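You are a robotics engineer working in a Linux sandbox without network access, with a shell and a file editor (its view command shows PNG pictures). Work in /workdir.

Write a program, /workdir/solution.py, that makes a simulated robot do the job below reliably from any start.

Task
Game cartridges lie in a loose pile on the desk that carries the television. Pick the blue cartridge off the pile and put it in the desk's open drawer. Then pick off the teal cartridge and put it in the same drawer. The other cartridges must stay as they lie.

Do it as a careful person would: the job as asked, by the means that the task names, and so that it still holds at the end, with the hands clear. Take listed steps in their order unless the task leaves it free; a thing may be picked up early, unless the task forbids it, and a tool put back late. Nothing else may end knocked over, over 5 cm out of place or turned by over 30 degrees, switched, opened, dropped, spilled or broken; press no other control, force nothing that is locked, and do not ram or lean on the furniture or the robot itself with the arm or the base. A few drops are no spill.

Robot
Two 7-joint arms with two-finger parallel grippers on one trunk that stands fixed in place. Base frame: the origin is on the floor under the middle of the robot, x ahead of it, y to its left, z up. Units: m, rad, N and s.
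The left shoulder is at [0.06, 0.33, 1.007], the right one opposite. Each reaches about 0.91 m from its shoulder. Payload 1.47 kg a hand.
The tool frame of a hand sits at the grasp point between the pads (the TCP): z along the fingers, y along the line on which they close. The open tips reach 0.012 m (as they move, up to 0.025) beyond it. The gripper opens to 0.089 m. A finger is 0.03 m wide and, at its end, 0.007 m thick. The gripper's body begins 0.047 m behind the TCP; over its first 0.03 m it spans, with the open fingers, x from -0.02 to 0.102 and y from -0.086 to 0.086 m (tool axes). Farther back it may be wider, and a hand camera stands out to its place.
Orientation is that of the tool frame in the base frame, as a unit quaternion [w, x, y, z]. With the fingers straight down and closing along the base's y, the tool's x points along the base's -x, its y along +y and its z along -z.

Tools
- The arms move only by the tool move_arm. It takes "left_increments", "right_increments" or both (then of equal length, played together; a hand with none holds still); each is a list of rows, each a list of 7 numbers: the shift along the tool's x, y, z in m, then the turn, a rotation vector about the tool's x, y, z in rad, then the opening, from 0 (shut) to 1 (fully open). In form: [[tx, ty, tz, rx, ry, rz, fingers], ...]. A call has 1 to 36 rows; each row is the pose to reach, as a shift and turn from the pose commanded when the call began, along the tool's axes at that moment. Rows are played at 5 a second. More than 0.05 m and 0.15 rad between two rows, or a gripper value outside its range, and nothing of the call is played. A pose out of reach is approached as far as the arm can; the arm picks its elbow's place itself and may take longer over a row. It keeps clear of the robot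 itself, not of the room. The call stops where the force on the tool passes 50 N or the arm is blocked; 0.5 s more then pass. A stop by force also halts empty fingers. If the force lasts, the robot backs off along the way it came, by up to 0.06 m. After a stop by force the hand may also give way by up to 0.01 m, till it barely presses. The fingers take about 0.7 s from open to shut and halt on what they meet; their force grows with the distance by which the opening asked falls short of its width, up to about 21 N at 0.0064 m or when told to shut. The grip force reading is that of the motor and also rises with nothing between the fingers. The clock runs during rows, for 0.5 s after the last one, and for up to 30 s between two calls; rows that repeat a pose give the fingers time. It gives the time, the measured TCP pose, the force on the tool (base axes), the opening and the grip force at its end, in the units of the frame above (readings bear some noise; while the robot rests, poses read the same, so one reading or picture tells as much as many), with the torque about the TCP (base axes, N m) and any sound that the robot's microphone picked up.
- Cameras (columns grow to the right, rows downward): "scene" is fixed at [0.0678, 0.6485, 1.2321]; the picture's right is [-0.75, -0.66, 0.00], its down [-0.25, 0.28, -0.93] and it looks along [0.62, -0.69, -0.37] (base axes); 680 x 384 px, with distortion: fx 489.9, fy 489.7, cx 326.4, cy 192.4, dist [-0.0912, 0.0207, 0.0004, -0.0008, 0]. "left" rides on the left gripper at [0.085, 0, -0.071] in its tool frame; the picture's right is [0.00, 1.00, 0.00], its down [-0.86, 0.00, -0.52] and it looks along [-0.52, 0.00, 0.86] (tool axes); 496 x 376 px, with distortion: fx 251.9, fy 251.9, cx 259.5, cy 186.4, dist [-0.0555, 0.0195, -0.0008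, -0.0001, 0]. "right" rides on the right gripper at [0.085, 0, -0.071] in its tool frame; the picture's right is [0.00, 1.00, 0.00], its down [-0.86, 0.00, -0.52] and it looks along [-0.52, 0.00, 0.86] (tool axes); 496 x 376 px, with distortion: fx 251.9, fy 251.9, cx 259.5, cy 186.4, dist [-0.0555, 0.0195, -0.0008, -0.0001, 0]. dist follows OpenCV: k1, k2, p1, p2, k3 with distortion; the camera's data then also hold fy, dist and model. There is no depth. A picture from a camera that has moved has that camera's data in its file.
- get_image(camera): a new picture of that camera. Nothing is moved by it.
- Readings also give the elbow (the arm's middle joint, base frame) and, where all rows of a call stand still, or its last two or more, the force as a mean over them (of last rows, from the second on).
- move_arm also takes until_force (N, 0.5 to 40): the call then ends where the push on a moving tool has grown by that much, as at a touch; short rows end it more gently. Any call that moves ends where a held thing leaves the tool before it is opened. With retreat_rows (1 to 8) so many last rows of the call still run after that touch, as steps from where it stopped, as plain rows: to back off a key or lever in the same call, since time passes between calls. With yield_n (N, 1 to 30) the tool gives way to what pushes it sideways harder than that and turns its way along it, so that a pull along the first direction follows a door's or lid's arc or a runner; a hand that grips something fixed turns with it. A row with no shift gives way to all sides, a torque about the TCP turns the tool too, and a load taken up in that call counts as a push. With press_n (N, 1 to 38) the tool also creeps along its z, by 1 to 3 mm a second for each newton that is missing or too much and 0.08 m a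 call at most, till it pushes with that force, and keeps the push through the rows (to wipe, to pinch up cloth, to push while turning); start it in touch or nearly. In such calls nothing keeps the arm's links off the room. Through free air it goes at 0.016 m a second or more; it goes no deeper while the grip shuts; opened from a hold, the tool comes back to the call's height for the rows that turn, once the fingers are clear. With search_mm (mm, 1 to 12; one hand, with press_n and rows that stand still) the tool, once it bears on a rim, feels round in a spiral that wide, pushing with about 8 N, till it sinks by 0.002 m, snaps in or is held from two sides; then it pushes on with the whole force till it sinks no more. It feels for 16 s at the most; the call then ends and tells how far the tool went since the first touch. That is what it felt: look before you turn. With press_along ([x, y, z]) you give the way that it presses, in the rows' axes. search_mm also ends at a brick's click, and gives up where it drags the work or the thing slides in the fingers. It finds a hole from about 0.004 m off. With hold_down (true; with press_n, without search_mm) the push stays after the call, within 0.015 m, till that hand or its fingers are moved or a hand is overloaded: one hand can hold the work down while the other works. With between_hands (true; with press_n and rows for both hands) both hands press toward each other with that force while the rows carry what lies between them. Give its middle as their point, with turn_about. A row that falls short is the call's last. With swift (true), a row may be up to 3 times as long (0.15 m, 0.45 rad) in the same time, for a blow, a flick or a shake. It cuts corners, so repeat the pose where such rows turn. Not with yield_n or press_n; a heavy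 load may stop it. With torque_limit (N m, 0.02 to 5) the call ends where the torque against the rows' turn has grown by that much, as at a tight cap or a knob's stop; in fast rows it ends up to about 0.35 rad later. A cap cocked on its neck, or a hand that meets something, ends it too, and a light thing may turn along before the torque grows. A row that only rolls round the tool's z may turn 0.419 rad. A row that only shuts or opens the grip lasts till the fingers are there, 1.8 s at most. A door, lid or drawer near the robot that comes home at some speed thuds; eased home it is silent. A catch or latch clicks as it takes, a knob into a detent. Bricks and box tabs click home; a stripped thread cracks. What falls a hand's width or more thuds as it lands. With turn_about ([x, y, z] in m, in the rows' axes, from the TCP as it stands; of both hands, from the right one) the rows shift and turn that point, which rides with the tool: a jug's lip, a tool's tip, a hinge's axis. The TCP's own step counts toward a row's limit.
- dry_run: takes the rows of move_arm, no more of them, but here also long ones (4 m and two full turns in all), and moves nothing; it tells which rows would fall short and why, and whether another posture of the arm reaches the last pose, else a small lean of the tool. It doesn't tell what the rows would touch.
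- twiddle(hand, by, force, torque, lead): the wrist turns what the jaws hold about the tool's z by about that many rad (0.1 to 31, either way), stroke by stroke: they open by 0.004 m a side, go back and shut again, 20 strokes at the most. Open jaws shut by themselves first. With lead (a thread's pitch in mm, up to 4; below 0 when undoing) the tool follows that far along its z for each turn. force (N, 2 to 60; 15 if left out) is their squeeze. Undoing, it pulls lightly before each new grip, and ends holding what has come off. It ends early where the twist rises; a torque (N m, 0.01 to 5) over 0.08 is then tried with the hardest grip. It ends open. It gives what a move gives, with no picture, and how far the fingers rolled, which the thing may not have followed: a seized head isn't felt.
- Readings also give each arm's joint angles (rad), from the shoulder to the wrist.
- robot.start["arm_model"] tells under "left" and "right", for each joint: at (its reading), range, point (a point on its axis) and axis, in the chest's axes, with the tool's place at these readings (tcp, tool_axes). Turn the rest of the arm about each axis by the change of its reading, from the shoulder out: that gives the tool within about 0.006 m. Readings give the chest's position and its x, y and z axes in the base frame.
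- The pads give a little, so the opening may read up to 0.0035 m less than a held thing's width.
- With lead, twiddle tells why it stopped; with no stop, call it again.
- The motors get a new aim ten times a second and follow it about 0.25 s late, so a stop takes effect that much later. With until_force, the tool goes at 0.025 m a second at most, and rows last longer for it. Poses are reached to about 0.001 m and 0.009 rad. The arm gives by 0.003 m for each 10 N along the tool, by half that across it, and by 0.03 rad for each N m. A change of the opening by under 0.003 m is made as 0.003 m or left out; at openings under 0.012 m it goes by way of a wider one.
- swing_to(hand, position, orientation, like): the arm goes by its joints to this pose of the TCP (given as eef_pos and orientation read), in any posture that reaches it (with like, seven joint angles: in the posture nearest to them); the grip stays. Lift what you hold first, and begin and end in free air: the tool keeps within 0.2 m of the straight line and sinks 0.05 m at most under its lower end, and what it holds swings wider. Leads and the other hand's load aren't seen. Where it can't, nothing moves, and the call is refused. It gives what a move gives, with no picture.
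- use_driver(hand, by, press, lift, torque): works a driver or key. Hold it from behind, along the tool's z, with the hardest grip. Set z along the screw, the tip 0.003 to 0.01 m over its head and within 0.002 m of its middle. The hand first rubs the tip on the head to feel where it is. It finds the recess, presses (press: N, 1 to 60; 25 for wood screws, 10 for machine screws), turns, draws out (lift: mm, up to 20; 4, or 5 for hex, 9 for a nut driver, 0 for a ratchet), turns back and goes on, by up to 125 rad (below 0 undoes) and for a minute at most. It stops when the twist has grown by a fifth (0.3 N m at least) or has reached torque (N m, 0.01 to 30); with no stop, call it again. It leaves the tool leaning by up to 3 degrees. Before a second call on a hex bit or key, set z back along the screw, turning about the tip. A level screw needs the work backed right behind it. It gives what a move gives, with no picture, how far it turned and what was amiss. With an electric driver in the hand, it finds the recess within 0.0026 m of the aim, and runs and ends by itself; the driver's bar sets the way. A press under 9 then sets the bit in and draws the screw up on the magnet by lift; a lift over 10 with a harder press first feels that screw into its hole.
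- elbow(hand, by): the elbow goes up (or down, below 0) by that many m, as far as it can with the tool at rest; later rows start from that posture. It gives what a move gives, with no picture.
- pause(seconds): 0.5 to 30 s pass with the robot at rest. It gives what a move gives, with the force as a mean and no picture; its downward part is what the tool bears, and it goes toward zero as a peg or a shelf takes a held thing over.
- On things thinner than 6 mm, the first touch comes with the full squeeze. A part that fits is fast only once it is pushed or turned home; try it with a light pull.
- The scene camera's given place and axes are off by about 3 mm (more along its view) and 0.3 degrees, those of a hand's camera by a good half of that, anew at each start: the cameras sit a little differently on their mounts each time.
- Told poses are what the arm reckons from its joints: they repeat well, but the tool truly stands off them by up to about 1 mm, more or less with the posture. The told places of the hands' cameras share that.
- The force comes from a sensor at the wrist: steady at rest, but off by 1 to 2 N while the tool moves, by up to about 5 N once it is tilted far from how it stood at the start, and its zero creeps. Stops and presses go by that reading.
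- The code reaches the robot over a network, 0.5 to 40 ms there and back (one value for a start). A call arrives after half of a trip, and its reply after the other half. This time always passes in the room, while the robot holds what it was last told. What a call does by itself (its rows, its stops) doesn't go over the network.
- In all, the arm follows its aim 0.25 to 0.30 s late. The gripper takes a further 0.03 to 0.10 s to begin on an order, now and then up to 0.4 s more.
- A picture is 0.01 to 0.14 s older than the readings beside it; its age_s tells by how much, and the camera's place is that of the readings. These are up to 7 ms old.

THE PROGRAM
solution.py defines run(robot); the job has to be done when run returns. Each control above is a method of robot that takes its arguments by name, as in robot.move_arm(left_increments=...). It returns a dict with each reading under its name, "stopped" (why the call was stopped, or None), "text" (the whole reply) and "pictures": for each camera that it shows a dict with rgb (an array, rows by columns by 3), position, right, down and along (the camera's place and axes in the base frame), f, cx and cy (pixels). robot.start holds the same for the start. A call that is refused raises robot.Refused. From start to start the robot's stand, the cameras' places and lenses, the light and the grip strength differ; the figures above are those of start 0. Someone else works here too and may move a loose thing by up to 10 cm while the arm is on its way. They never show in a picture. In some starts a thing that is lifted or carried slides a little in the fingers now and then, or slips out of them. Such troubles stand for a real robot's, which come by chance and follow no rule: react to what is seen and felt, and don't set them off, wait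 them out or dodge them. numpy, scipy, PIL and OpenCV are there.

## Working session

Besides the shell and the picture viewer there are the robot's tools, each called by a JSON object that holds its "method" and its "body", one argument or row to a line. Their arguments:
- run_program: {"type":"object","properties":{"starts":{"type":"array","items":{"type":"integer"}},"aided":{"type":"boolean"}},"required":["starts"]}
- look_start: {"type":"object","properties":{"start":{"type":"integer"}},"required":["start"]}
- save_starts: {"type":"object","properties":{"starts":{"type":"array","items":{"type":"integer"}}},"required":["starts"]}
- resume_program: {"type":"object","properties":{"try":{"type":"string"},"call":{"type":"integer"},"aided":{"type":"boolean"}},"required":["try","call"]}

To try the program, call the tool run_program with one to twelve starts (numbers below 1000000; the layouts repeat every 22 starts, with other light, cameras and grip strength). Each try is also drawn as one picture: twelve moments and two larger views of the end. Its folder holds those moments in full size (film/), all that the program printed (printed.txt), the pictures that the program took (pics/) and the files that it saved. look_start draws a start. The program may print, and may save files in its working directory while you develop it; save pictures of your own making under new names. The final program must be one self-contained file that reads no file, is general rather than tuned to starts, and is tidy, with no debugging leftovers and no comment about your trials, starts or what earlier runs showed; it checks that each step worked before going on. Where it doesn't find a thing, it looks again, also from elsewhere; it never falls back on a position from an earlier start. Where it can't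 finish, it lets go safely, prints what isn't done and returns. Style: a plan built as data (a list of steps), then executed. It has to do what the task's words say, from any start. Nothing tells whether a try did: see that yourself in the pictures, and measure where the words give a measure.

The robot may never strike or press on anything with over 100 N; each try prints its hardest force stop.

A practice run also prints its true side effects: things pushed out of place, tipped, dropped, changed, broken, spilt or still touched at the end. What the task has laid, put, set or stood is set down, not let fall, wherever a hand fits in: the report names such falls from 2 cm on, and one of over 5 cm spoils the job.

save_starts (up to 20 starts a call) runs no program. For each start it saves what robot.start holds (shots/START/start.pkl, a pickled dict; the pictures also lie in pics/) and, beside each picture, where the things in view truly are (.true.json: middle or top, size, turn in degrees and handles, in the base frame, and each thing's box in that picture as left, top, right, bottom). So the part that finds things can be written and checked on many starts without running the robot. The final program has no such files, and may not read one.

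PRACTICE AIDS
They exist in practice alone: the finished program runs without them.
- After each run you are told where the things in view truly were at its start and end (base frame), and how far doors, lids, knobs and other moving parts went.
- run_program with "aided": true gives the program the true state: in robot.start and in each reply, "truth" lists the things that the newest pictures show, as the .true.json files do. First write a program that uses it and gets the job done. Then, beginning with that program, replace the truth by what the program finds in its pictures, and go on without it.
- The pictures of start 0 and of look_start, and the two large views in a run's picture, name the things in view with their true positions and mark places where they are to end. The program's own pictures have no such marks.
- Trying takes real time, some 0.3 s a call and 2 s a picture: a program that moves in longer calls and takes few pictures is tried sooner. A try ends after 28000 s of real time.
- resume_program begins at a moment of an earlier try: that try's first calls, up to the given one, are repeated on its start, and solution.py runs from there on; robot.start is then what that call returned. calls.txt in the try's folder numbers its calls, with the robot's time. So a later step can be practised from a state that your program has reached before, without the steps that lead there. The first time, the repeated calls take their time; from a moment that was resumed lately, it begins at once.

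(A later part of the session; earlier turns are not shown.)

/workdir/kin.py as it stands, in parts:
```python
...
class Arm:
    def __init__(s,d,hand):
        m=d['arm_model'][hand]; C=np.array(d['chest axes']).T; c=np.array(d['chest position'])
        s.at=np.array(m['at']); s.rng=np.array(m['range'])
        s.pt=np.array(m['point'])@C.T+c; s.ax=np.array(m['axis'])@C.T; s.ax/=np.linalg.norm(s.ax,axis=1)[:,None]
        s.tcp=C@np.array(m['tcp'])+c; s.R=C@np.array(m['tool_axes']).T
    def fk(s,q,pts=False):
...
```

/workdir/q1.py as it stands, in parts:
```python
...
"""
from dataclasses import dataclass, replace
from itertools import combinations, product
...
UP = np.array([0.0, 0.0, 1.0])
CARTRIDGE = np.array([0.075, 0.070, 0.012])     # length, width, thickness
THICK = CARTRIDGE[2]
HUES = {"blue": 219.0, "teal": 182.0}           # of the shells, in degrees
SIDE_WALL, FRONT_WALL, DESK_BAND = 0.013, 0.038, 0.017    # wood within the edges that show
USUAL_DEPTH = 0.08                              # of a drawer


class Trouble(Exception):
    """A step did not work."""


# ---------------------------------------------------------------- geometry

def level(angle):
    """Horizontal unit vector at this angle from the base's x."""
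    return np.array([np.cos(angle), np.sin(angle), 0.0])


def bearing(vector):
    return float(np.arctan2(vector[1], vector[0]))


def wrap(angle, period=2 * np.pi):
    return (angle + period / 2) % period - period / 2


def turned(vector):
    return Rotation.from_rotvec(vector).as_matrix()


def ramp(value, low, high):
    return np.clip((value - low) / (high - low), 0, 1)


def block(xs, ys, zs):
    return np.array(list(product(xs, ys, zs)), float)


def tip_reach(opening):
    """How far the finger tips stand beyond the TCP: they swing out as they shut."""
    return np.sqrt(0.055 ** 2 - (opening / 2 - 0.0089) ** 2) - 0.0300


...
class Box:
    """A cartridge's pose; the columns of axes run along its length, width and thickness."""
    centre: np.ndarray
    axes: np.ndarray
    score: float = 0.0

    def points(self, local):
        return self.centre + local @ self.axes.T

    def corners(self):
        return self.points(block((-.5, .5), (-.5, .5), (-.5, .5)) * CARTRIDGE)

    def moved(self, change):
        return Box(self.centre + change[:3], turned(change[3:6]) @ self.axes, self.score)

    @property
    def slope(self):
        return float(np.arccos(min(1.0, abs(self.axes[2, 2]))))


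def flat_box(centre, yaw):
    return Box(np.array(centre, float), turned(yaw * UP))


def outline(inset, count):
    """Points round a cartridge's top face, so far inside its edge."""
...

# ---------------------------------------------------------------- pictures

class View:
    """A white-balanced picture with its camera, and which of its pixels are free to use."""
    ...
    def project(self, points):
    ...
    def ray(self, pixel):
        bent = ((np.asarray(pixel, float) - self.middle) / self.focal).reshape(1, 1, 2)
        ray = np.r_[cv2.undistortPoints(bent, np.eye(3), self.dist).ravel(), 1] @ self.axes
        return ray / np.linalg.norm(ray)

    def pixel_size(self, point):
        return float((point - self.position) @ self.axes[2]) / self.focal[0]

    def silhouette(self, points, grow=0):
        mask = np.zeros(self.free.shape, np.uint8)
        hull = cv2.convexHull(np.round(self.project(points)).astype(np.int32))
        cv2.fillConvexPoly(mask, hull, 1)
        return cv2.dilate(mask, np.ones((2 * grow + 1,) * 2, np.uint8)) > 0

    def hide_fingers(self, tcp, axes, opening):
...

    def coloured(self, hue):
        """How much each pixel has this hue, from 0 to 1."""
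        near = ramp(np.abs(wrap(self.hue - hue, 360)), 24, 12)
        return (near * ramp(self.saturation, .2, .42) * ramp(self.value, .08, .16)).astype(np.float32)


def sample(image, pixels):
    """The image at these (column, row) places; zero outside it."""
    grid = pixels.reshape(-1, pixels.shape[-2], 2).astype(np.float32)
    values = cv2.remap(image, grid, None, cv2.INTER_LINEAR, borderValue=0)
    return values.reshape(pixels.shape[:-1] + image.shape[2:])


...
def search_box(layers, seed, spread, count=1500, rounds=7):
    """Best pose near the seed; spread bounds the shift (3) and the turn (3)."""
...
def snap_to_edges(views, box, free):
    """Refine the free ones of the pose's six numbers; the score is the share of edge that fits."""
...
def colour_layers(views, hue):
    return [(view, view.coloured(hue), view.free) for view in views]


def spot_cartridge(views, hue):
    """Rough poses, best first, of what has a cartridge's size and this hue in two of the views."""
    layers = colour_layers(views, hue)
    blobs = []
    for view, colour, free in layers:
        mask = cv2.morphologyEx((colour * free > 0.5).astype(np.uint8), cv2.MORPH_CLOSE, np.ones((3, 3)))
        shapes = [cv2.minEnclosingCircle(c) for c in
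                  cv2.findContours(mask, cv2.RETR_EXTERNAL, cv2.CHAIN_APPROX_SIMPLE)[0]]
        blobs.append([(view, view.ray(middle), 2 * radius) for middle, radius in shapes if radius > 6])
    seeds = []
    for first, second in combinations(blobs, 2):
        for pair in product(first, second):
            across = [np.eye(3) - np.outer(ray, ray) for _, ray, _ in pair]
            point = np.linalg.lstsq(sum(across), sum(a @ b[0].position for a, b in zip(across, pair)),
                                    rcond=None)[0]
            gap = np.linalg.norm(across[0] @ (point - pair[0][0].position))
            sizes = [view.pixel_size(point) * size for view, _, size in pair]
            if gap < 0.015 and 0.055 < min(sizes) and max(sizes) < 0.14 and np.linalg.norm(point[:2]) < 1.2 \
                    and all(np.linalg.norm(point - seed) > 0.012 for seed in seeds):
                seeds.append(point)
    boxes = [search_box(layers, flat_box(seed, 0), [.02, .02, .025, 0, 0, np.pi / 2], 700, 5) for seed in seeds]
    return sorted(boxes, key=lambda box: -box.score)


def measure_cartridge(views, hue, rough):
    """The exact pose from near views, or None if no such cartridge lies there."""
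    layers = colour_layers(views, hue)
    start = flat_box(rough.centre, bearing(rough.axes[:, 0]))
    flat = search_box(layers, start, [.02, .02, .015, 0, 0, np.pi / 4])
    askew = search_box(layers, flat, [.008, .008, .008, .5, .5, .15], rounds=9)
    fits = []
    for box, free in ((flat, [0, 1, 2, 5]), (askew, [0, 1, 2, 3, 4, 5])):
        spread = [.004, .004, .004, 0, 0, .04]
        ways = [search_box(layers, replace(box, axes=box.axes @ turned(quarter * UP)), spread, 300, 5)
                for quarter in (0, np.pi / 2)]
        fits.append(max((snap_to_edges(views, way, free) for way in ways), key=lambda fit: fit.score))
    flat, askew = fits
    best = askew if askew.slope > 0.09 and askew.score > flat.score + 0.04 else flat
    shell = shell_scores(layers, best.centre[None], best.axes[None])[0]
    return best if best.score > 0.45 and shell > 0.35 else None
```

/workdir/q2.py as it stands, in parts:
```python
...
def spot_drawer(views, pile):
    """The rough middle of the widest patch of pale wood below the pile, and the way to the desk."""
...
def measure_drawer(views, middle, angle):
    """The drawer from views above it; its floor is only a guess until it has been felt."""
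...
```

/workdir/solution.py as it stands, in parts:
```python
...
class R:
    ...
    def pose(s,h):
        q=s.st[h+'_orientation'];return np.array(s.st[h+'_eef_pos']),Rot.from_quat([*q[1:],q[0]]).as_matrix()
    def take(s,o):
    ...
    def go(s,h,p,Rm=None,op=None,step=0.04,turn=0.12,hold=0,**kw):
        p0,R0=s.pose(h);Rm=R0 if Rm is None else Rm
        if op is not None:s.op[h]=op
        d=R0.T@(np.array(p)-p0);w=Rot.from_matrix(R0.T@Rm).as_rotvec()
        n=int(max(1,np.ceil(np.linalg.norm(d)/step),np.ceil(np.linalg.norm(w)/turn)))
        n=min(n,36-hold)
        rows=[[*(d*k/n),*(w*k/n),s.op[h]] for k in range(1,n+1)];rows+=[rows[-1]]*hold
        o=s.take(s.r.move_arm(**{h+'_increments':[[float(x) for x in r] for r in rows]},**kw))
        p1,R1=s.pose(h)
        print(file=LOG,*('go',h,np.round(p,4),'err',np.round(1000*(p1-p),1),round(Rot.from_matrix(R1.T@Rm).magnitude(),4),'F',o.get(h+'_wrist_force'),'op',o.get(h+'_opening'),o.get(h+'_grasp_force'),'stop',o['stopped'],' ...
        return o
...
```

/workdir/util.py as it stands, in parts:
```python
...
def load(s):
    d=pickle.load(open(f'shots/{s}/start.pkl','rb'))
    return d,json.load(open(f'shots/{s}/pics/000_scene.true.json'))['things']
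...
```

```bash
cd /workdir && python3 - <<'E'
s=open('q1.py').read()
s=s.replace('''    @property
    def slope(self):''','''    def distance(self, points):
        beyond = np.abs((points - self.centre) @ self.axes) - CARTRIDGE / 2
        return np.linalg.norm(np.maximum(beyond, 0), axis=-1)

    @property
    def yaw(self):
        return bearing(self.axes[:, 0])

    @property
    def slope(self):''')
s=s.replace('flat_box(rough.centre, bearing(rough.axes[:, 0]))','flat_box(rough.centre, rough.yaw)')
s=s.replace('''def tip_reach(''','''def leaning(heading, tilt):
    """Tool axes with the fingers tilted from straight down towards the heading, camera on top."""
    x = np.cos(tilt) * level(heading) + np.sin(tilt) * UP
    z = np.sin(tilt) * level(heading) - np.cos(tilt) * UP
    return np.stack([x, np.cross(z, x), z], 1)


def tip_reach(''')
a=s.index('def spot_cartridge'); b=s.index('def measure_cartridge')
s=s[:a]+'''def spot_cartridge(views, hue):
    """The rough pose of what has a cartridge's shape and this hue in two of the views, or None."""
    blobs = []
    for layer in colour_layers(views, hue):
        view, colour, free = layer
        mask = cv2.morphologyEx((colour * free > 0.5).astype(np.uint8), cv2.MORPH_CLOSE, np.ones((3, 3)))
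        contours = cv2.findContours(mask, cv2.RETR_EXTERNAL, cv2.CHAIN_APPROX_SIMPLE)[0]
        blobs.append([(layer, view.ray(middle), 2 * radius)
                      for middle, radius in map(cv2.minEnclosingCircle, contours) if radius > 6])
    boxes = []
    for first, second in combinations(blobs, 2):
        for pair in product(first, second):
            layers, rays, sizes = zip(*pair)
            eyes = [layer[0].position for layer in layers]
            across = [np.eye(3) - np.outer(ray, ray) for ray in rays]
            point = np.linalg.lstsq(sum(across), sum(a @ eye for a, eye in zip(across, eyes)), rcond=None)[0]
            sizes = [layer[0].pixel_size(point) * size for layer, size in zip(layers, sizes)]
            meet = np.linalg.norm(across[0] @ (point - eyes[0])) < 0.015
            if meet and 0.05 < min(sizes) and max(sizes) < 0.14 and np.linalg.norm(point[:2]) < 1.2:
                boxes.append(search_box(layers, flat_box(point, 0), [.02, .02, .025, 0, 0, np.pi / 2], 700, 5))
    return max((box for box in boxes if box.score > 0.42), key=lambda box: box.score, default=None)


'''+s[b:]
s+='''

def follow_cartridge(view, hue, box, spread):
    """The pose in one close view, changed only as far as spread allows; None if it isn't there."""
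    rough = search_box(colour_layers([view], hue), box, spread, 300, 6)
    fit = snap_to_edges([view], rough, np.flatnonzero(spread))
    return fit if rough.score > 0.3 and fit.score > 0.3 else None


def hue_beneath(views, box):
    """The hue that shows just under those of the cartridge's flanks that face a camera."""
    points = box.points(np.vstack([outline(0, 24) - (THICK + drop) * UP for drop in (.004, .006, .008, .01)]))
    hues = np.arange(0, 360, 5)
    votes = np.zeros(len(hues))
    for view in views:
        pixels = view.project(points)[None]
        shown = sample(view.free * ~view.silhouette(box.corners(), 2), pixels)
        votes += [(sample(view.coloured(hue, pale=True), pixels) * shown).sum() for hue in hues]
    return float(hues[votes.argmax()])


def measure_support(views, box, hue):
    """The cartridge of this hue that the box lies on, from what shows of it."""
    layers = [(view, view.coloured(hue, pale=True), view.free * ~view.silhouette(box.corners(), 2))
              for view in views]
    return search_box(layers, flat_box(box.centre - THICK * UP, box.yaw), [.035, .035, 0, 0, 0, np.pi / 2])
'''
s=s.replace('''    def coloured(self, hue):
        """How much each pixel has this hue, from 0 to 1."""
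        near = ramp(np.abs(wrap(self.hue - hue, 360)), 24, 12)
        return (near * ramp(self.saturation, .2, .42) * ramp(self.value, .08, .16)).astype(np.float32)
''','''    def coloured(self, hue, pale=False):
        """How much each pixel has this hue, from 0 to 1."""
        near = ramp(np.abs(wrap(self.hue - hue, 360)), 24, 12)
        strong = ramp(self.saturation, .12, .26) if pale else ramp(self.saturation, .2, .42)
        return (near * strong * ramp(self.value, .08, .16)).astype(np.float32)
''')
s=s.replace('''USUAL_DEPTH = 0.08                              # of a drawer
''','''USUAL_DEPTH = 0.08                              # of a drawer

OPEN = 0.0887               # the fingers' widest opening
CAMERA_PLACE, CAMERA_TILT = np.array([0.085, 0, -0.071]), np.radians(31)
TILTS = np.radians(np.arange(32, 53, 4))
SHALLOW, FULL, DEEP = THICK - 0.004, THICK - 0.0015, THICK + 0.0065    # finger tips below the top face
OVERHANG = 0.028            # of a cartridge's middle from its support's, towards the corner
ENOUGH = 0.016              # room to spare beyond which a pose gets no better
TOUCH = 2.5                 # N
TRIES = 6
''')
open('q1.py','w').write(s)
E
cat > q3.py <<'E'


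# ---------------------------------------------------------------- the hands

# Outermost points of a hand, in its tool frame: fingers, knuckles, body, connector, camera.
HAND = np.vstack([block((.015,), (-.052, .052), (.012, -.02)),
                  block((-.012, .012), (-.084, .084), (-.04, -.055, -.07)),
                  block((-.026, .026), (-.047, .047), (-.047,)),
                  block((-.04, .04), (-.047, 0, .047), (-.09, -.12, -.15, -.18)),
                  block((-.058,), (-.018, .018), (-.083, -.095, -.108, -.12)),
                  block((.06, .104), (-.025, .025), (-.055, -.09))])


def lowest_corner(opening):
    """Midway between the lowest corners of a leaning hand's fingers, in its tool frame."""
    return np.array([-0.015, 0, tip_reach(opening)])


class Hand:
    def __init__(self, robot, side):
        self.robot, self.side = robot, side
        self.asked = OPEN
        self.grip = None
        self.read(robot.start)
        model = robot.start["arm_model"][side]
        shoulder, elbow, wrist = np.array(model["point"])[[1, 3, 4]]
        self.shoulder = robot.start["chest position"] + shoulder @ np.array(robot.start["chest axes"])
        self.length = np.linalg.norm(elbow - shoulder) + np.linalg.norm(wrist - elbow)
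        self.wrist = np.array(model["tool_axes"]) @ (wrist - model["tcp"])
        way = np.sign(self.shoulder[1])
        self.rest = np.array([0.45, 0.37 * way, 1.15]), leaning(np.radians(-35 * way), np.radians(66))

    def read(self, reply):
        w, *xyz = reply[self.side + "_orientation"]
        self.position = np.array(reply[self.side + "_eef_pos"], float)
        self.axes = Rotation.from_quat([*xyz, w]).as_matrix()
        self.opening = reply[self.side + "_opening"]
        self.joints = np.array(reply[self.side + "_joint angles"], float)

    def slack(self, positions, axes):
        """How much reach the arm has left at these poses."""
        x, y, z = np.moveaxis((positions - self.shoulder) @ axes, -1, 0)
        return self.length - np.hypot(z + self.wrist[2], np.hypot(x, y) - np.hypot(*self.wrist[:2]))

    def heading_to(self, point):
        return bearing(point - self.shoulder)

    def holds(self):
        return self.grip is not None and abs(self.opening - self.grip.width) < 0.0045

    def play(self, path, step, hold=0, **options):
        """Go through the poses of the path; tells why the arm stopped early, if it did."""
        poses, (position, axes) = [], (self.position, self.axes)
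        for goal, goal_axes in path:
            turn = Rotation.from_matrix(axes.T @ goal_axes).as_rotvec()
            count = int(max(np.linalg.norm(goal - position) / step, np.linalg.norm(turn) / 0.11)) + 1
            poses += [(position + (goal - position) * part, axes @ turned(turn * part))
                      for part in np.arange(1, count + 1) / count]
            position, axes = goal, goal_axes
        poses += poses[-1:] * hold
        for first in range(0, len(poses), 36):
            rows = [np.r_[(position - self.position) @ self.axes,
                          Rotation.from_matrix(self.axes.T @ axes).as_rotvec(), self.asked / OPEN].tolist()
                    for position, axes in poses[first:first + 36]]
            reply = self.robot.move_arm(**{self.side + "_increments": rows}, **options)
            self.read(reply)
            if self.grip and not self.holds():
                self.grip = None
                raise Trouble("the cartridge is no longer between the fingers")
            if reply["stopped"]:
                return reply["stopped"]
        return None

    def move(self, *path, step=0.04):
        """Go through free air."""
        stopped = self.play(path, step)
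        if stopped or np.linalg.norm(self.position - path[-1][0]) > 0.012:
            raise Trouble(f"the {self.side} hand didn't get where it should: {stopped or 'out of reach'}")

    def lower(self, position):
        """Go gently towards the position; tells whether something was touched on the way."""
        return bool(self.play([(position, self.axes)], 0.003, until_force=TOUCH))

    def rise(self, height):
        if self.position[2] < height - 0.002:
            self.move((np.r_[self.position[:2], height], self.axes), step=0.03)

    def fingers(self, opening):
        self.asked = min(opening, OPEN)
        self.play([(self.position, self.axes)], 1, hold=4)

    def shut(self, grip):
        self.fingers(grip.width - 0.012)
        if abs(self.opening - grip.width) > 0.004:
            raise Trouble(f"the fingers shut to {self.opening:.3f} m, which is not the cartridge's width")
        self.grip = grip

    def let_go(self):
        self.grip = None
        self.fingers(OPEN)

    def turn_over(self):
        """Bring the camera to the upper side, with the last joint near the middle of its range."""
        self.rise(self.rest[0][2])
        x, y, z, w = Rotation.from_matrix(self.rest[1]).as_quat().tolist()
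        self.read(self.robot.swing_to(hand=self.side, position=self.rest[0].tolist(), orientation=[w, x, y, z],
                                      like=[*self.joints[:6].tolist(), 0.0]))

    def look(self):
        view = View(self.robot.get_image(camera=self.side)["pictures"][self.side])
        view.hide_fingers(self.position, self.axes, self.opening)
        return view

    def look_from(self, eye, target, heading):
        """A view of the target from eye, or from as near to it as the arm reaches."""
        sight = target - eye
        axes = leaning(heading, CAMERA_TILT - 0.09 + np.arctan2(sight @ level(heading), -sight[2]))
        position = eye - axes @ CAMERA_PLACE
        for _ in range(3):
            position -= level(self.heading_to(position)) * max(0.008 - self.slack(position, axes), 0)
        self.move((position, axes))
        return self.look()


# ---------------------------------------------------------------- choosing grips and places

@dataclass
class Grip:
    """How a hand takes a cartridge: heading and tilt in its frame, and where the finger tips go."""
    hand: Hand
    heading: float
    tilt: float
    back: float     # behind the cartridge's middle
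    depth: float    # below its top face

    @property
    def width(self):
        return float(np.abs(level(self.heading + np.pi / 2)) @ CARTRIDGE)

    def pose(self, box):
        axes = leaning(self.heading, self.tilt)
        tips = -self.back * level(self.heading) + (THICK / 2 - self.depth) * UP
        return box.points(tips - axes @ lowest_corner(self.width)), box.axes @ axes

    def passes(self, box, support):
        """Whether the parts of the fingers that reach under the cartridge miss its support."""
        under = self.depth - THICK
        sides = np.outer((-1, 1), (self.width / 2, .044, .052)).ravel()
        ends = np.array([-np.tan(self.tilt), 0, 1 / np.tan(self.tilt)]) * under - self.back
        wedge = block(ends, sides, (-THICK,)) @ turned(self.heading * UP).T
        return support.distance(box.points(wedge)).min() > 0.004

    def room(self, drawer, box):
        """The least of what is to spare in reach and round the hand."""
        position, axes = self.pose(box)
        return min(self.hand.slack(position, axes) + 0.006, drawer.room(position + HAND @ axes.T), ENOUGH)

    def drawback(self):
        """Tells grips of equal room apart: across the width, moderately tilted and central is best."""
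        return (self.width - CARTRIDGE[1]) * 2 + abs(self.tilt - 0.68) * 0.005 + self.back * 0.2


def grips(hands, box, backs, depth):
    for hand, heading, tilt, back in product(hands, np.arange(4) * np.pi / 2, TILTS, backs):
        if abs(wrap(box.yaw + heading - hand.heading_to(box.centre))) < 1.2:
            yield Grip(hand, heading, tilt, back, depth)


def place_in(drawer, grip, others, pile):
    """The room at, and the pose of, the best place in the drawer: it fills from the far end."""
    height = drawer.floor + max(THICK, grip.depth) - THICK / 2
    across, inward = (np.arange(-half + .04, half - .04, step) for half, step in zip(drawer.half, (.01, .005)))
    centres = drawer.middle + block(across, inward, (height,)) @ drawer.axes.T
    places = []
    for heading in grip.hand.heading_to(drawer.middle) + np.radians(np.arange(-60, 61, 10)):
        box = flat_box(np.zeros(3), heading - grip.heading)
        position, axes = grip.pose(box)
        points = centres[:, None] + np.vstack([position + HAND @ axes.T, box.points(outline(0, 4))])
        room = np.min([drawer.room(points), grip.hand.slack(centres + position, axes) + 0.006]
                      + [other.distance(points).min(1) for other in others], 0).clip(max=ENOUGH)
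        merit = room + 0.01 * np.linalg.norm(centres - pile, axis=1)
        best = merit.argmax()
        places.append((merit[best], room[best], replace(box, centre=centres[best])))
    return max(places, key=lambda place: place[0])[1:]


def across_corner(support, grip):
    """Where the gripped cartridge lies across the support's nearest corner, along the diagonal."""
    corners = support.points(block((-.5, .5), (-.5, .5), (0,)) * CARTRIDGE)
    heading = bearing(support.centre - min(corners, key=np.linalg.norm))
    return flat_box(support.centre - OVERHANG * level(heading) + THICK * UP, heading - grip.heading)
E
cat > q4.py <<'E'


# ---------------------------------------------------------------- the job

class Job:
    """The steps, and what they have found out so far."""

    def __init__(self, robot):
        self.robot = robot
        self.hands = [Hand(robot, side) for side in ("left", "right")]
        self.hand = None        # the one that is away from its rest
        self.views = []         # of the whole room
        self.pile = self.drawer = None
        self.boxes = {}         # by colour: where the cartridges were last seen or laid
        self.beneath = {}       # by colour: the hue of the cartridge that it lies on
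        self.eased = dict.fromkeys(HUES, 0)
        self.support = self.taken_from = self.place = None

    # -- moving about

    def clear_height(self):
        return self.pile[2] + 0.06

    def use(self, hand):
        if self.hand not in (None, hand):
            self.withdraw()
        self.hand = hand
        return hand

    def nearest_hand(self, point):
        return self.use(min(self.hands, key=lambda hand: np.linalg.norm(point - hand.shoulder)))

    def withdraw(self):
        if self.hand:
            self.hand.rise(self.clear_height())
            self.hand.move(self.hand.rest)
            self.hand = None

    def come_down(self, position, axes, gap):
        """Go over the pose, then straight down till the gap is left."""
        above = np.r_[position[:2], max(self.clear_height(), position[2] + gap)], axes
        self.hand.move(above, above, (position + gap * UP, axes), step=0.03)

    def recover(self):
        """After a trouble: lay back what is held, open the fingers and rise into free air."""
        hand = self.hand
        if hand is None:
            return
        if hand.holds():
            position, axes = self.taken_from
            hand.rise(self.clear_height())
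            self.come_down(position, axes, 0.03)
            hand.lower(position - 0.004 * UP)
        hand.let_go()
        hand.rise(self.clear_height())

    # -- looking

    def survey(self, hue):
        """Look over the room from the hands' rests, turning aside until such a cartridge shows."""
        self.withdraw()
        for aside, steeper in np.radians([(0, 0), (30, 0), (-30, 0), (0, 30)]):
            self.views = [View(self.robot.get_image(camera="scene")["pictures"]["scene"])]
            for hand in self.hands:
                position, axes = hand.rest
                hand.move((position, turned(aside * UP) @ axes @ turned([0, steeper, 0])))
                self.views.append(hand.look())
                hand.move(hand.rest)
            box = spot_cartridge(self.views, hue)
            if box:
                return box
        return None

    def close_views(self, point, hand=None):
        """Two views from above the point and one from the robot's side of it."""
        hand = self.use(hand) if hand else self.nearest_hand(point)
        hand.rise(self.clear_height())
        heading = hand.heading_to(point)
        over = np.r_[point[:2], max(point[2], self.drawer.top + 0.02)]
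        eyes = np.array([(-.13, 0, .18), (-.025, .035, .2), (-.025, -.035, .2)]) @ turned(heading * UP).T
        return [hand.look_from(over + eye, point, heading) for eye in eyes]

    def guesses(self, colour):
        """Where to look for a cartridge, the likeliest place first."""
        drawer = self.drawer
        if colour in self.boxes:
            yield self.boxes[colour].centre
        yield self.pile
        for across in (-0.45, 0.45):
            yield drawer.middle + across * drawer.half[0] * drawer.axes[:, 0] + drawer.floor * UP
        box = self.survey(HUES[colour])
        if box:
            yield box.centre

    def locate(self, colour):
        """Measure the cartridge wherever it lies; gives the views that show it."""
        hue = HUES[colour]
        for point in self.guesses(colour):
            views = self.close_views(point)
            box = measure_cartridge(views, hue, flat_box(point, 0))
            rough = None if box else spot_cartridge(views, hue)
            if rough:
                views = self.close_views(rough.centre)
                box = measure_cartridge(views, hue, rough)
            if box:
                self.boxes[colour] = box
                return views
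        raise Trouble(f"the {colour} cartridge is nowhere to be seen")

    def confirm(self, colour):
        """One more look from where the hand is: the cartridge must still lie there."""
        box = self.boxes[colour]
        seen = follow_cartridge(self.hand.look(), HUES[colour], box, [.008, .008, 0, 0, 0, .1])
        if seen is None or np.linalg.norm(seen.centre - box.centre) > 0.007:
            raise Trouble(f"the {colour} cartridge isn't where it was")
        self.boxes[colour] = seen

    # -- gripping

    def stowed(self, colour):
        return [box for other, box in self.boxes.items() if other != colour and self.drawer.holds(box)]

    def deep_grips(self, colour):
        box = self.boxes[colour]
        return [grip for grip in grips(self.hands, box, (.004, .01, .016), DEEP)
                if grip.passes(box, self.support) and grip.room(self.drawer, box) > 0.008]

    def feel_top(self, colour, grip):
        """Touch the cartridge's top with half-shut fingers, to know its height exactly."""
        hand, box = self.hand, self.boxes[colour]
        hand.fingers(OPEN / 2)
        position, axes = replace(grip, depth=0).pose(box)
        position = position + axes @ (lowest_corner(grip.width) - lowest_corner(hand.opening))
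        hand.move((position + 0.009 * UP, axes), step=0.02)
        if not hand.lower(position - 0.007 * UP):
            raise Trouble(f"the fingers don't feel the {colour} cartridge")
        top = (hand.position + hand.axes @ lowest_corner(hand.opening))[2] + 0.0005
        self.boxes[colour] = replace(box, centre=np.r_[box.centre[:2], top - THICK / 2])
        hand.rise(hand.position[2] + 0.006)
        hand.fingers(OPEN)

    def take(self, colour, grip):
        hand = self.use(grip.hand)
        self.come_down(*grip.pose(self.boxes[colour]), 0.04)
        self.confirm(colour)
        if grip.depth < THICK and self.boxes[colour].slope == 0:
            self.feel_top(colour, grip)
        position, axes = grip.pose(self.boxes[colour])
        hand.move((position + (grip.depth + 0.002) * UP, axes), step=0.02)
        if hand.lower(position) and hand.position[2] - position[2] > 0.004:
            raise Trouble(f"the fingers meet something beside the {colour} cartridge")
        self.confirm(colour)
        hand.shut(grip)
        self.taken_from = hand.position, hand.axes

    def set_down(self, position):
        hand = self.hand
        if not hand.lower(position - 0.008 * UP) or hand.position[2] - position[2] > 0.016:
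            raise Trouble("nothing bears the cartridge at the height expected")
        hand.let_go()
        hand.rise(self.clear_height())

    # -- the steps

    def get_ready(self):
        for hand in self.hands:
            hand.turn_over()

    def find_pile(self):
        box = self.survey(HUES["blue"])
        if box is None:
            raise Trouble("no blue cartridge is in view")
        self.pile = box.centre

    def find_drawer(self):
        middle, angle = spot_drawer(self.views, self.pile)
        hand = self.nearest_hand(middle)
        heading = hand.heading_to(middle)
        heading += wrap(angle - heading, np.pi / 2)
        eyes = np.array([(-.08, .07, .38), (-.08, -.07, .38), (.03, 0, .38)]) @ turned(heading * UP).T
        self.drawer = measure_drawer([hand.look_from(middle + eye, middle, heading) for eye in eyes],
                                     middle, angle)

    def feel_floor(self):
        """Lower an empty hand into the drawer, where the first cartridge is to go."""
        drawer = self.drawer
        trials = [Grip(hand, 0, TILTS[2], 0.004, DEEP) for hand in self.hands]
        room, place, grip = max(((*place_in(drawer, grip, [], self.pile), grip) for grip in trials),
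                                key=lambda trial: trial[0])
        if room < 0.005:
            raise Trouble("neither hand has room in the drawer")
        hand = self.use(grip.hand)
        position, axes = grip.pose(place)
        self.come_down(position, axes, USUAL_DEPTH)
        touched = hand.lower(position - 0.04 * UP)
        floor = (hand.position + hand.axes @ lowest_corner(hand.opening))[2]
        hand.rise(self.clear_height())
        if not touched or floor > drawer.rim - 0.04:
            raise Trouble("the drawer's floor isn't where it should be")
        drawer.floor = floor

    def find(self, colour):
        views = self.locate(colour)
        box, self.support = self.boxes[colour], None
        if box.slope == 0 and box.centre[2] > self.drawer.top + THICK:
            if colour not in self.beneath:
                self.beneath[colour] = hue_beneath(views, box)
            self.support = measure_support(views, box, self.beneath[colour])

    def ease_out(self, colour):
        """Lay the cartridge across a corner of its support, unless the fingers have room already."""
        if self.support is None or self.deep_grips(colour) or self.eased[colour] >= 3:
            return
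        box, drawer = self.boxes[colour], self.drawer
        grip = max(grips(self.hands, box, (0,), SHALLOW), key=lambda grip: min(
            grip.room(drawer, box), grip.room(drawer, across_corner(self.support, grip))) - grip.drawback())
        self.take(colour, grip)
        hand = self.hand
        support = replace(self.support, centre=np.r_[self.support.centre[:2], self.boxes[colour].centre[2] - THICK])
        place = across_corner(support, grip)
        position, axes = grip.pose(place)
        lift = 0.008 * UP
        hand.move((hand.position + lift, hand.axes), (position + lift, hand.axes), (position + lift, axes), step=0.015)
        self.boxes[colour] = place
        self.set_down(position)
        self.eased[colour] += 1
        self.find(colour)

    def pick(self, colour):
        box, drawer = self.boxes[colour], self.drawer
        options = self.deep_grips(colour) if self.support else list(grips(self.hands, box, (0,), FULL))
        if not options and self.eased[colour] < 3:
            raise Trouble(f"the fingers have no room beside the {colour} cartridge")
        choices = []
        for grip in options or grips(self.hands, box, (0,), SHALLOW):
            if grip.room(drawer, box) > 0.005:
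                room, place = place_in(drawer, grip, self.stowed(colour), self.pile)
                choices.append((min(room, grip.room(drawer, box)), grip, place))
        choices = [choice for choice in choices if choice[0] > 0.005]
        if not choices:
            raise Trouble(f"neither hand can bring the {colour} cartridge into the drawer")
        _, grip, self.place = max(choices, key=lambda choice: choice[0] - choice[1].drawback())
        self.take(colour, grip)
        hand = self.hand
        inward = 0.35 * (self.support.centre - box.centre) * [1, 1, 0] if self.support else 0
        hand.move((hand.position + 0.012 * UP, hand.axes),
                  (np.r_[hand.position[:2], self.clear_height()] + inward, hand.axes), step=0.02)
        hand.look()

    def put(self, colour):
        position, axes = self.hand.grip.pose(self.place)
        self.come_down(position, axes, 0.02)
        self.boxes[colour] = self.place
        self.set_down(position)

    def check(self, colour):
        self.locate(colour)
        if not self.drawer.holds(self.boxes[colour]):
            raise Trouble(f"the {colour} cartridge doesn't lie in the drawer")


@dataclass
class Step:
    text: str
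    action: str                 # a method of Job
    arguments: tuple = ()
    again_from: str = ""        # the step to go back to if this one fails; by default itself


def make_plan():
    plan = [Step("bring the hands into position", "get_ready"),
            Step("find the pile", "find_pile"),
            Step("find the open drawer", "find_drawer"),
            Step("feel the drawer's floor", "feel_floor", (), "find the open drawer")]
    for colour in HUES:
        find = f"find the {colour} cartridge"
        plan += [Step(find, "find", (colour,)),
                 Step(f"ease the {colour} cartridge out", "ease_out", (colour,), find),
                 Step(f"pick the {colour} cartridge off the pile", "pick", (colour,), find),
                 Step(f"put the {colour} cartridge in the drawer", "put", (colour,), find),
                 Step(f"see that the {colour} cartridge lies in the drawer", "check", (colour,), find)]
    return plan + [Step("take the hands clear", "withdraw")]


def execute(plan, job):
    """Run the steps, going back after a trouble; gives those that are left undone."""
    failures = (Trouble, job.robot.Refused)
    texts = [step.text for step in plan]
    tries = Counter()
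    index = 0
    while index < len(plan):
        step = plan[index]
        try:
            getattr(job, step.action)(*step.arguments)
            index += 1
        except failures as trouble:
            print(f"Could not {step.text}: {trouble}.")
            with suppress(*failures):
                job.recover()
            index = texts.index(step.again_from or step.text)
            tries[index] += 1
            if tries[index] >= TRIES:
                with suppress(*failures):
                    job.withdraw()
                break
    return texts[index:]


def run(robot):
    undone = execute(make_plan(), Job(robot))
    print("Not done: " + "; ".join(undone) + "." if undone else "Both cartridges lie in the drawer.")
E
sed -i 's/^from dataclasses import/from collections import Counter\nfrom contextlib import suppress\nfrom dataclasses import/' q1.py
cat > dev.py <<'E'


# ======== development wrapper
import pickle, time, traceback
_run = run
class _Log:
    def __init__(s, r):
        s.r = r; s.start = r.start; s.Refused = r.Refused; s.log = []; s.st = dict(r.start); s.f = open('log.txt', 'w', buffering=1); s.tag = ''; s.cpu = time.process_time()
    def say(s, *a): print(*a, file=s.f)
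    def __getattr__(s, name):
        def call(**k):
            cpu = time.process_time() - s.cpu
            o = getattr(s.r, name)(**k); s.cpu = time.process_time()
            who = [f.name for f in traceback.extract_stack()[:-1] if f.name not in ('run', 'execute', 'play', 'move', '<listcomp>', 'w', 'look', 'look_from')]
            who = who[max(i for i, n in enumerate(who) if n in _STEPS):] if any(n in _STEPS for n in who) else who[-2:]
            if name == 'get_image':
                s.log.append(dict(tag='/'.join(who), step=s.tag, cam=k['camera'], pic=o['pictures'][k['camera']], truth=o.get('truth'), st={a: b for a, b in s.st.items() if a not in ('pictures', 'truth')}))
                s.say('  pic', len(s.log) - 1, k['camera'], '/'.join(who), 'cpu %.1f' % cpu)
            else:
                s.st.update(o); h = k.get('hand') or ('left' if 'left_increments' in k else 'right')
                s.say('  %s %s t%.1f' % (h[0], '/'.join(who), o['time_s']), o[h + '_eef_pos'], 'op', o[h + '_opening'], o[h + '_grasp_force'], 'F', o[h + '_wrist_force'], 'q', np.round(o[h + '_joint angles'], 1).tolist(), 'cpu %.1f' % cpu, (o['stopped'] or '')[:70])
            T = [(t['centre'], t['yaw'], t['tilt']) for t in o.get('truth') or [] if t['name'] == 'game cartridge']
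            if T and T != getattr(s, 'T', 0): s.T = T; s.say('    TRUE', T)
            return o
        return call
_STEPS = [st.action for st in make_plan()] + ['recover']
def _b(b): return None if b is None else '%s yaw%.1f sl%.1f sc%.2f' % (np.round(b.centre, 4).tolist(), np.degrees(wrap(b.yaw, np.pi)), np.degrees(b.slope), b.score)
def run(robot):
    L = _Log(robot); g = globals()
    def spy(owner, name, show):
        f = owner[name] if isinstance(owner, dict) else getattr(owner, name)
        def w(*a, **k):
            if name in _STEPS: L.tag = name + str(a[1:]); L.say('STEP', name, a[1:])
            try: r = f(*a, **k)
            except Trouble as e:
                L.say('TROUBLE', name, e); raise
            if show: L.say('  >', name, show(r, a))
            return r
        owner.__setitem__(name, w) if isinstance(owner, dict) else setattr(owner, name, w)
    for n in ('spot_cartridge', 'measure_cartridge', 'measure_support', 'follow_cartridge'): spy(g, n, lambda r, a: _b(r))
    spy(g, 'hue_beneath', lambda r, a: r)
    spy(g, 'measure_drawer', lambda d, a: (np.round(d.middle, 3), np.round(d.half, 3), round(np.degrees(bearing(d.axes[:, 1])), 1), np.round([d.rim, d.front, d.top], 3)))
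    spy(Job, 'take', lambda r, a: (a[2].hand.side, np.round(np.degrees([a[2].heading, a[2].tilt])), a[2].back, a[2].depth, _b(a[0].boxes[a[1]]), _b(a[0].place)))
    for n in set(_STEPS): spy(Job, n, None)
    if 'HOOK' in g: HOOK(L)
    try: _run(L)
    finally: pickle.dump(L.log, open('log.pkl', 'wb'))
E
cat > build.sh <<'E'
cat q1.py q2.py q3.py q4.py > prog.py
cat prog.py dev.py $1 > solution.py
python3 -c "import solution"
E
sh build.sh; wc -l prog.py
```

```text
945 prog.py
```

{"method": "run_program", "body": {
  "starts": [0],
  "aided": true
}}

```text
start 0: the program ran to its end; ended at 64 s after 46 calls; force stops 0; side effects: none; picture: runs/008_start0/film.png
truly, at the start (base frame, m): game cartridge middle [0.843, -0.055, 0.83], turned -45.0 degrees; near maple desk drawer compartment top [0.804, 0.156, 0.678], turned -132.0 degrees; game cartridge middle [0.838, -0.06, 0.818], turned -45.0 degrees; game cartridge middle [0.9, -0.012, 0.818], turned -45.0 degrees
truly, at the end (base frame, m): game cartridge middle [0.843, -0.055, 0.83], turned -45.0 degrees; near maple desk drawer compartment top [0.804, 0.156, 0.678], turned -132.0 degrees; game cartridge middle [0.838, -0.06, 0.818], turned -45.0 degrees; game cartridge middle [0.9, -0.012, 0.818], turned -45.0 degrees
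truly, parts that move: near maple desk drawer slides from 0 (shut) to 280 (open) mm: 280 at the start, 280 to 280 on the way, 280 at the end; television power button slides from 0 (shut) to 3 (open) mm: -0 at the start, -0 to -0 on the way, -0 at the end; television source button slides from 0 (shut) to 3 (open) mm: -0 at the start, -0 to -0 on the way, -0 at the end
Could not find the blue cartridge: the right hand didn't get where it should: out of reach.
Could not find the blue cartridge: the right hand didn't get where it should: out of reach.
Could not find the blue cartridge: the right hand didn't get where it should: out of reach.
Could not find the blue cartridge: the right hand didn't get where it should: out of reach.
Could not find the blue cartridge: the right hand didn't get where it should: out of reach.
Could not find the blue cartridge: the right hand didn't get where it should: out of reach.
Not done: find the blue cartridge; ease the blue cartridge out; pick the blue cartridge off the pile; put the blue cartridge in the drawer; see that the blue cartridge lies in the drawer; find the teal cartridge; ease the teal cartridge out; pick the teal cartridge off the pile; put the teal cartridge in the drawer; see that the teal cartridge lies in the drawer; take the hands clear.
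```

```bash
cd /workdir
head -40 runs/008_start0/log.txt; tail -30 runs/008_start0/calls.txt | cut -c1-300 | head -12
```

```text
STEP get_ready ()
  l get_ready/turn_over/rise t1.2 [0.4525, 0.2036, 1.1504] op 0.0887 0.2 F [0.4, -0.8, -0.6] q [1.3, -0.3, -0.8, 1.7, -0.2, 1.6, -2.6] cpu 0.0 
    TRUE [([0.843, -0.055, 0.83], -45.0, 90), ([0.838, -0.06, 0.818], -45.0, 90), ([0.9, -0.012, 0.818], -45.0, 90)]
  l get_ready/turn_over t3.5 [0.4494, 0.3697, 1.1496] op 0.0887 0.2 F [1.1, -0.9, -0.2] q [0.4, -1.0, -0.6, 2.6, 0.5, 0.6, -1.1] cpu 0.0 
  r get_ready/turn_over/rise t4.7 [0.3693, -0.1305, 1.151] op 0.0887 0.0 F [-0.5, -0.6, -0.4] q [1.0, -0.4, -0.3, 1.8, -0.1, 1.6, -2.4] cpu 0.0 
  r get_ready/turn_over t6.9 [0.4496, -0.3701, 1.1502] op 0.0887 0.1 F [0.2, -0.5, -0.4] q [0.4, -1.0, -0.6, 2.6, 0.5, 0.6, -1.1] cpu 0.0 
STEP find_pile ()
STEP withdraw ()
  pic 0 scene find_pile/survey cpu 0.0
  l find_pile/survey t7.7 [0.4504, 0.3707, 1.1508] op 0.0887 0.1 F [0.8, -0.6, 0.1] q [0.4, -1.0, -0.6, 2.6, 0.5, 0.6, -1.1] cpu 0.0 
  pic 1 left find_pile/survey cpu 0.0
  l find_pile/survey t8.4 [0.4506, 0.3693, 1.1494] op 0.0887 0.1 F [1.3, -0.5, 0.0] q [0.4, -1.0, -0.6, 2.6, 0.5, 0.6, -1.1] cpu 0.0 
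  r find_pile/survey t9.2 [0.4497, -0.37, 1.1501] op 0.0887 0.1 F [0.1, -0.2, -0.4] q [0.4, -1.0, -0.6, 2.6, 0.5, 0.6, -1.1] cpu 0.0 
  pic 2 right find_pile/survey cpu 0.0
  r find_pile/survey t9.9 [0.4514, -0.3701, 1.1502] op 0.0887 0.0 F [0.1, -0.3, -0.4] q [0.4, -1.0, -0.6, 2.6, 0.5, 0.6, -1.1] cpu 0.0 
  > spot_cartridge [0.8391, -0.0544, 0.8307] yaw46.7 sl0.0 sc0.79
STEP find_drawer ()
  l find_drawer t13.9 [0.7509, 0.2932, 1.0358] op 0.0887 0.0 F [0.4, -1.0, 0.6] q [0.7, 0.6, -1.0, 1.5, 1.2, 1.1, -1.3] cpu 0.8 
    TRUE [([0.843, -0.055, 0.83], -45.0, 90), ([0.838, -0.06, 0.818], -45.0, 90), ([0.9, -0.012, 0.818], -45.0, 90), ([0.956, 0.044, 0.806], -45.0, 90), ([0.891, -0.007, 0.806], -45.0, 90), ([0.84, -0.072, 0.806], -45.0, 90)]
  pic 3 left find_drawer cpu 0.0
  l find_drawer t16.0 [0.6614, 0.1873, 1.0309] op 0.0887 0.1 F [0.5, -0.3, 0.5] q [1.3, 0.3, -1.3, 1.9, 1.0, 0.8, -1.2] cpu 0.0 
    TRUE [([0.843, -0.055, 0.83], -45.0, 90), ([0.838, -0.06, 0.818], -45.0, 90), ([0.9, -0.012, 0.818], -45.0, 90), ([0.891, -0.007, 0.806], -45.0, 90), ([0.84, -0.072, 0.806], -45.0, 90), ([0.956, 0.044, 0.806], -45.0, 90)]
  pic 4 left find_drawer cpu 0.0
  l find_drawer t17.4 [0.7676, 0.189, 1.0424] op 0.0887 0.0 F [0.8, -0.1, 0.1] q [0.6, 0.9, -1.0, 0.9, 1.0, 1.4, -0.9] cpu 0.0 
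    TRUE [([0.843, -0.055, 0.83], -45.0, 90), ([0.838, -0.06, 0.818], -45.0, 90), ([0.9, -0.012, 0.818], -45.0, 90), ([0.891, -0.007, 0.806], -45.0, 90), ([0.956, 0.044, 0.806], -45.0, 90), ([0.84, -0.072, 0.806], -45.0, 90)]
  pic 5 left find_drawer cpu 0.0
  > measure_drawer (array([0.787, 0.174, 0.   ]), array([0.187, 0.107]), np.float64(-42.1), array([0.753, 0.764, 0.8  ]))
STEP feel_floor ()
  l feel_floor/come_down t21.8 [0.869, 0.2513, 0.7798] op 0.0887 0.2 F [0.2, -0.8, -0.2] q [0.7, 1.5, -1.2, 0.9, 1.0, 0.7, 0.5] cpu 0.5 
    TRUE [([0.843, -0.055, 0.83], -45.0, 90), ([0.838, -0.06, 0.818], -45.0, 90), ([0.9, -0.012, 0.818], -45.0, 90), ([0.956, 0.044, 0.806], -45.0, 90), ([0.891, -0.007, 0.806], -45.0, 90), ([0.84, -0.072, 0.806], -45.0, 90)]
  l feel_floor/lower t28.1 [0.8678, 0.2529, 0.6978] op 0.0887 0.3 F [0.2, -0.9, -0.7] q [0.6, 1.7, -1.2, 0.7, 1.0, 0.6, 0.6] cpu 0.0 stopped in row 29 (left hand): the force on the tool changed by as muc
  l feel_floor/rise t30.8 [0.8669, 0.252, 0.8899] op 0.0887 0.0 F [0.6, -0.8, -1.0] q [0.7, 1.4, -1.2, 1.0, 0.9, 0.8, 0.4] cpu 0.0 
STEP find ('blue',)
STEP withdraw ()
  l withdraw t34.1 [0.4493, 0.3694, 1.1496] op 0.0887 0.0 F [1.0, -0.9, -0.4] q [0.3, -1.0, -0.6, 2.6, 0.6, 0.6, -1.2] cpu 0.0 
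    TRUE [([0.843, -0.055, 0.83], -45.0, 90), ([0.838, -0.06, 0.818], -45.0, 90), ([0.9, -0.012, 0.818], -45.0, 90)]
  r find/locate/close_views t37.1 [0.7371, -0.0908, 0.9015] op 0.0887 0.0 F [-0.2, -0.5, -0.1] q [2.8, -1.0, -2.1, 1.8, 0.7, -0.7, -1.3] cpu 0.0 
    TRUE [([0.843, -0.055, 0.83], -45.0, 90), ([0.838, -0.06, 0.818], -45.0, 90), ([0.9, -0.012, 0.818], -45.0, 90), ([0.84, -0.072, 0.806], -45.0, 90), ([0.891, -0.007, 0.806], -45.0, 90), ([0.956, 0.044, 0.806], -45.0, 90)]
  pic 6 right find/locate/close_views cpu 0.0
  r find/locate/close_views t38.5 [0.7545, -0.0646, 0.9134] op 0.0887 0.0 F [-0.2, -0.1, 0.1] q [3.1, -1.3, -1.6, 1.1, 1.3, -1.0, -2.4] cpu 0.0 
17 17.4 s get_image
18 21.8 s move_arm
19 28.1 s move_arm
20 30.8 s move_arm
21 34.1 s move_arm
22 37.1 s move_arm
23 37.1 s get_image
24 38.5 s move_arm
25 40.0 s move_arm
26 41.3 s move_arm
27 41.3 s get_image
28 42.7 s move_arm
```

View /workdir/runs/008_start0/film.png

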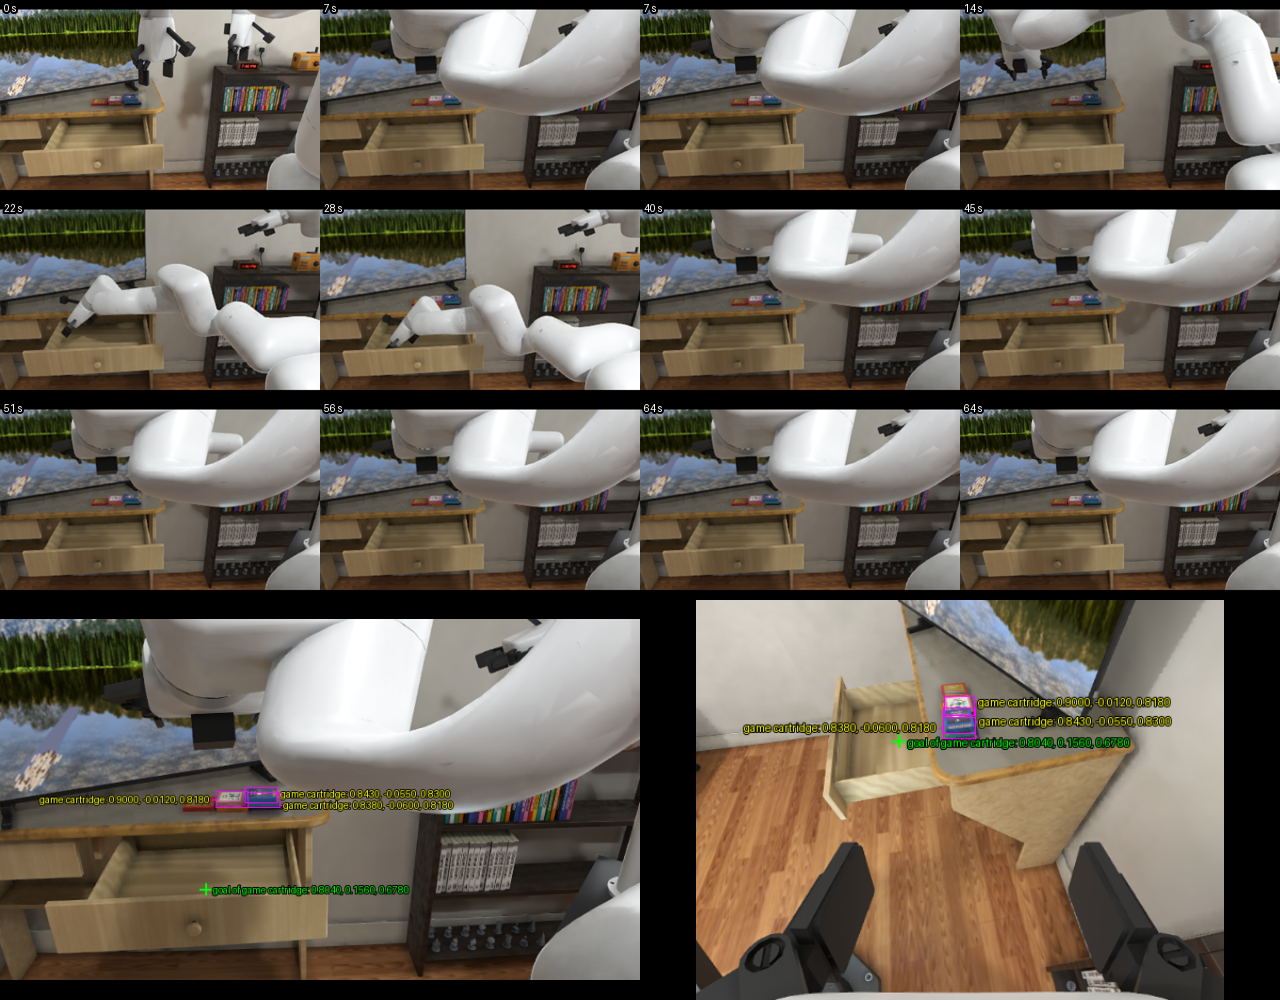

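```bash
cd /workdir && python3 - <<'E'
import pickle,numpy as np,cv2
L=pickle.load(open('runs/008_start0/log.pkl','rb'))
for e in L[:8]:
    h=e['cam']
    if h!='scene':print(e['tag'],h,e['st'][h+'_elbow'],e['st'][h+'_joint angles'])
ims=[cv2.resize(e['pic']['rgb'],(397,301)) for e in L[:8]]
cv2.imwrite('view/a.png',np.vstack([np.hstack(ims[:4]),np.hstack(ims[4:])])[...,::-1])
L=pickle.load(open('runs/006_start6/log.pkl','rb'))
for e in L:
    h=e['cam']
    if h=='right':print(e['tag'],h,e['st'][h+'_elbow'],np.round(e['st'][h+'_joint angles'],1))
E
```

```text
find_pile/survey left [-0.1351, 0.443, 1.2018] [0.386, -0.995, -0.63, 2.62, 0.471, 0.581, -1.143]
find_pile/survey right [-0.1349, -0.442, 1.202] [0.382, -0.998, -0.625, 2.625, 0.473, 0.576, -1.143]
find_drawer left [0.2401, 0.247, 1.2291] [0.663, 0.625, -1.028, 1.47, 1.199, 1.115, -1.335]
find_drawer left [0.14, 0.2379, 1.2789] [1.279, 0.333, -1.255, 1.895, 1.021, 0.792, -1.206]
find_drawer left [0.286, 0.2339, 1.175] [0.579, 0.864, -0.979, 0.915, 0.96, 1.391, -0.862]
find/locate/close_views right [0.3199, -0.3628, 1.1479] [2.843, -0.981, -2.094, 1.812, 0.684, -0.726, -1.255]
find/locate/close_views right [0.3468, -0.3969, 1.049] [2.735, -1.419, -1.62, 1.702, 0.696, -0.997, -1.831]
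SR right [-0.0179, -0.352, 1.2929] [ 0.4 -0.4  0.2  2.6  0.7 -0.2 -0.6]
F1 right [0.2251, -0.266, 1.246] [ 0.5  0.5 -0.4  1.5  0.8  0.8 -1. ]
D1 right [0.1749, -0.2059, 1.252] [ 0.9  0.4 -0.4  1.7  0.5  0.5 -0.5]
D2 right [0.3161, -0.1931, 1.072] [ 0.5  1.2 -0.3  0.4  0.5  1.  -0.4]
near1_0 right [0.2989, -0.2411, 1.1608] [ 0.4  0.9 -0.1  1.1  0.6  0.7 -0.9]
near2_0 right [0.328, -0.2601, 1.1158] [ 0.3  1.  -0.1  0.9  0.6  0.8 -0.9]
pre_0 right [0.327, -0.244, 1.1059] [ 0.3  1.1 -0.1  0.9  0.6  0.7 -0.8]
lift_0 right [0.327, -0.2451, 1.106] [ 0.3  1.1 -0.1  0.9  0.6  0.7 -0.8]
after_0 right [0.302, -0.1839, 1.0999] [ 0.5  1.1  0.1  0.8  0.1  0.6 -0.4]
near1_1 right [0.3069, -0.2799, 1.165] [ 0.1  0.8  0.2  1.2  0.2  0.5 -0.7]
near2_1 right [0.3312, -0.2892, 1.1239] [ 0.1  1.   0.2  1.   0.2  0.7 -0.7]
pre_1 right [0.3381, -0.268, 1.0929] [ 0.2  1.1  0.2  0.9  0.2  0.7 -0.7]
lift_1 right [0.3379, -0.2681, 1.094] [ 0.2  1.1  0.2  0.9  0.2  0.7 -0.7]
after_1 right [0.2959, -0.1921, 1.1229] [ 0.5  1.   0.1  0.9  0.1  0.6 -0.4]
```

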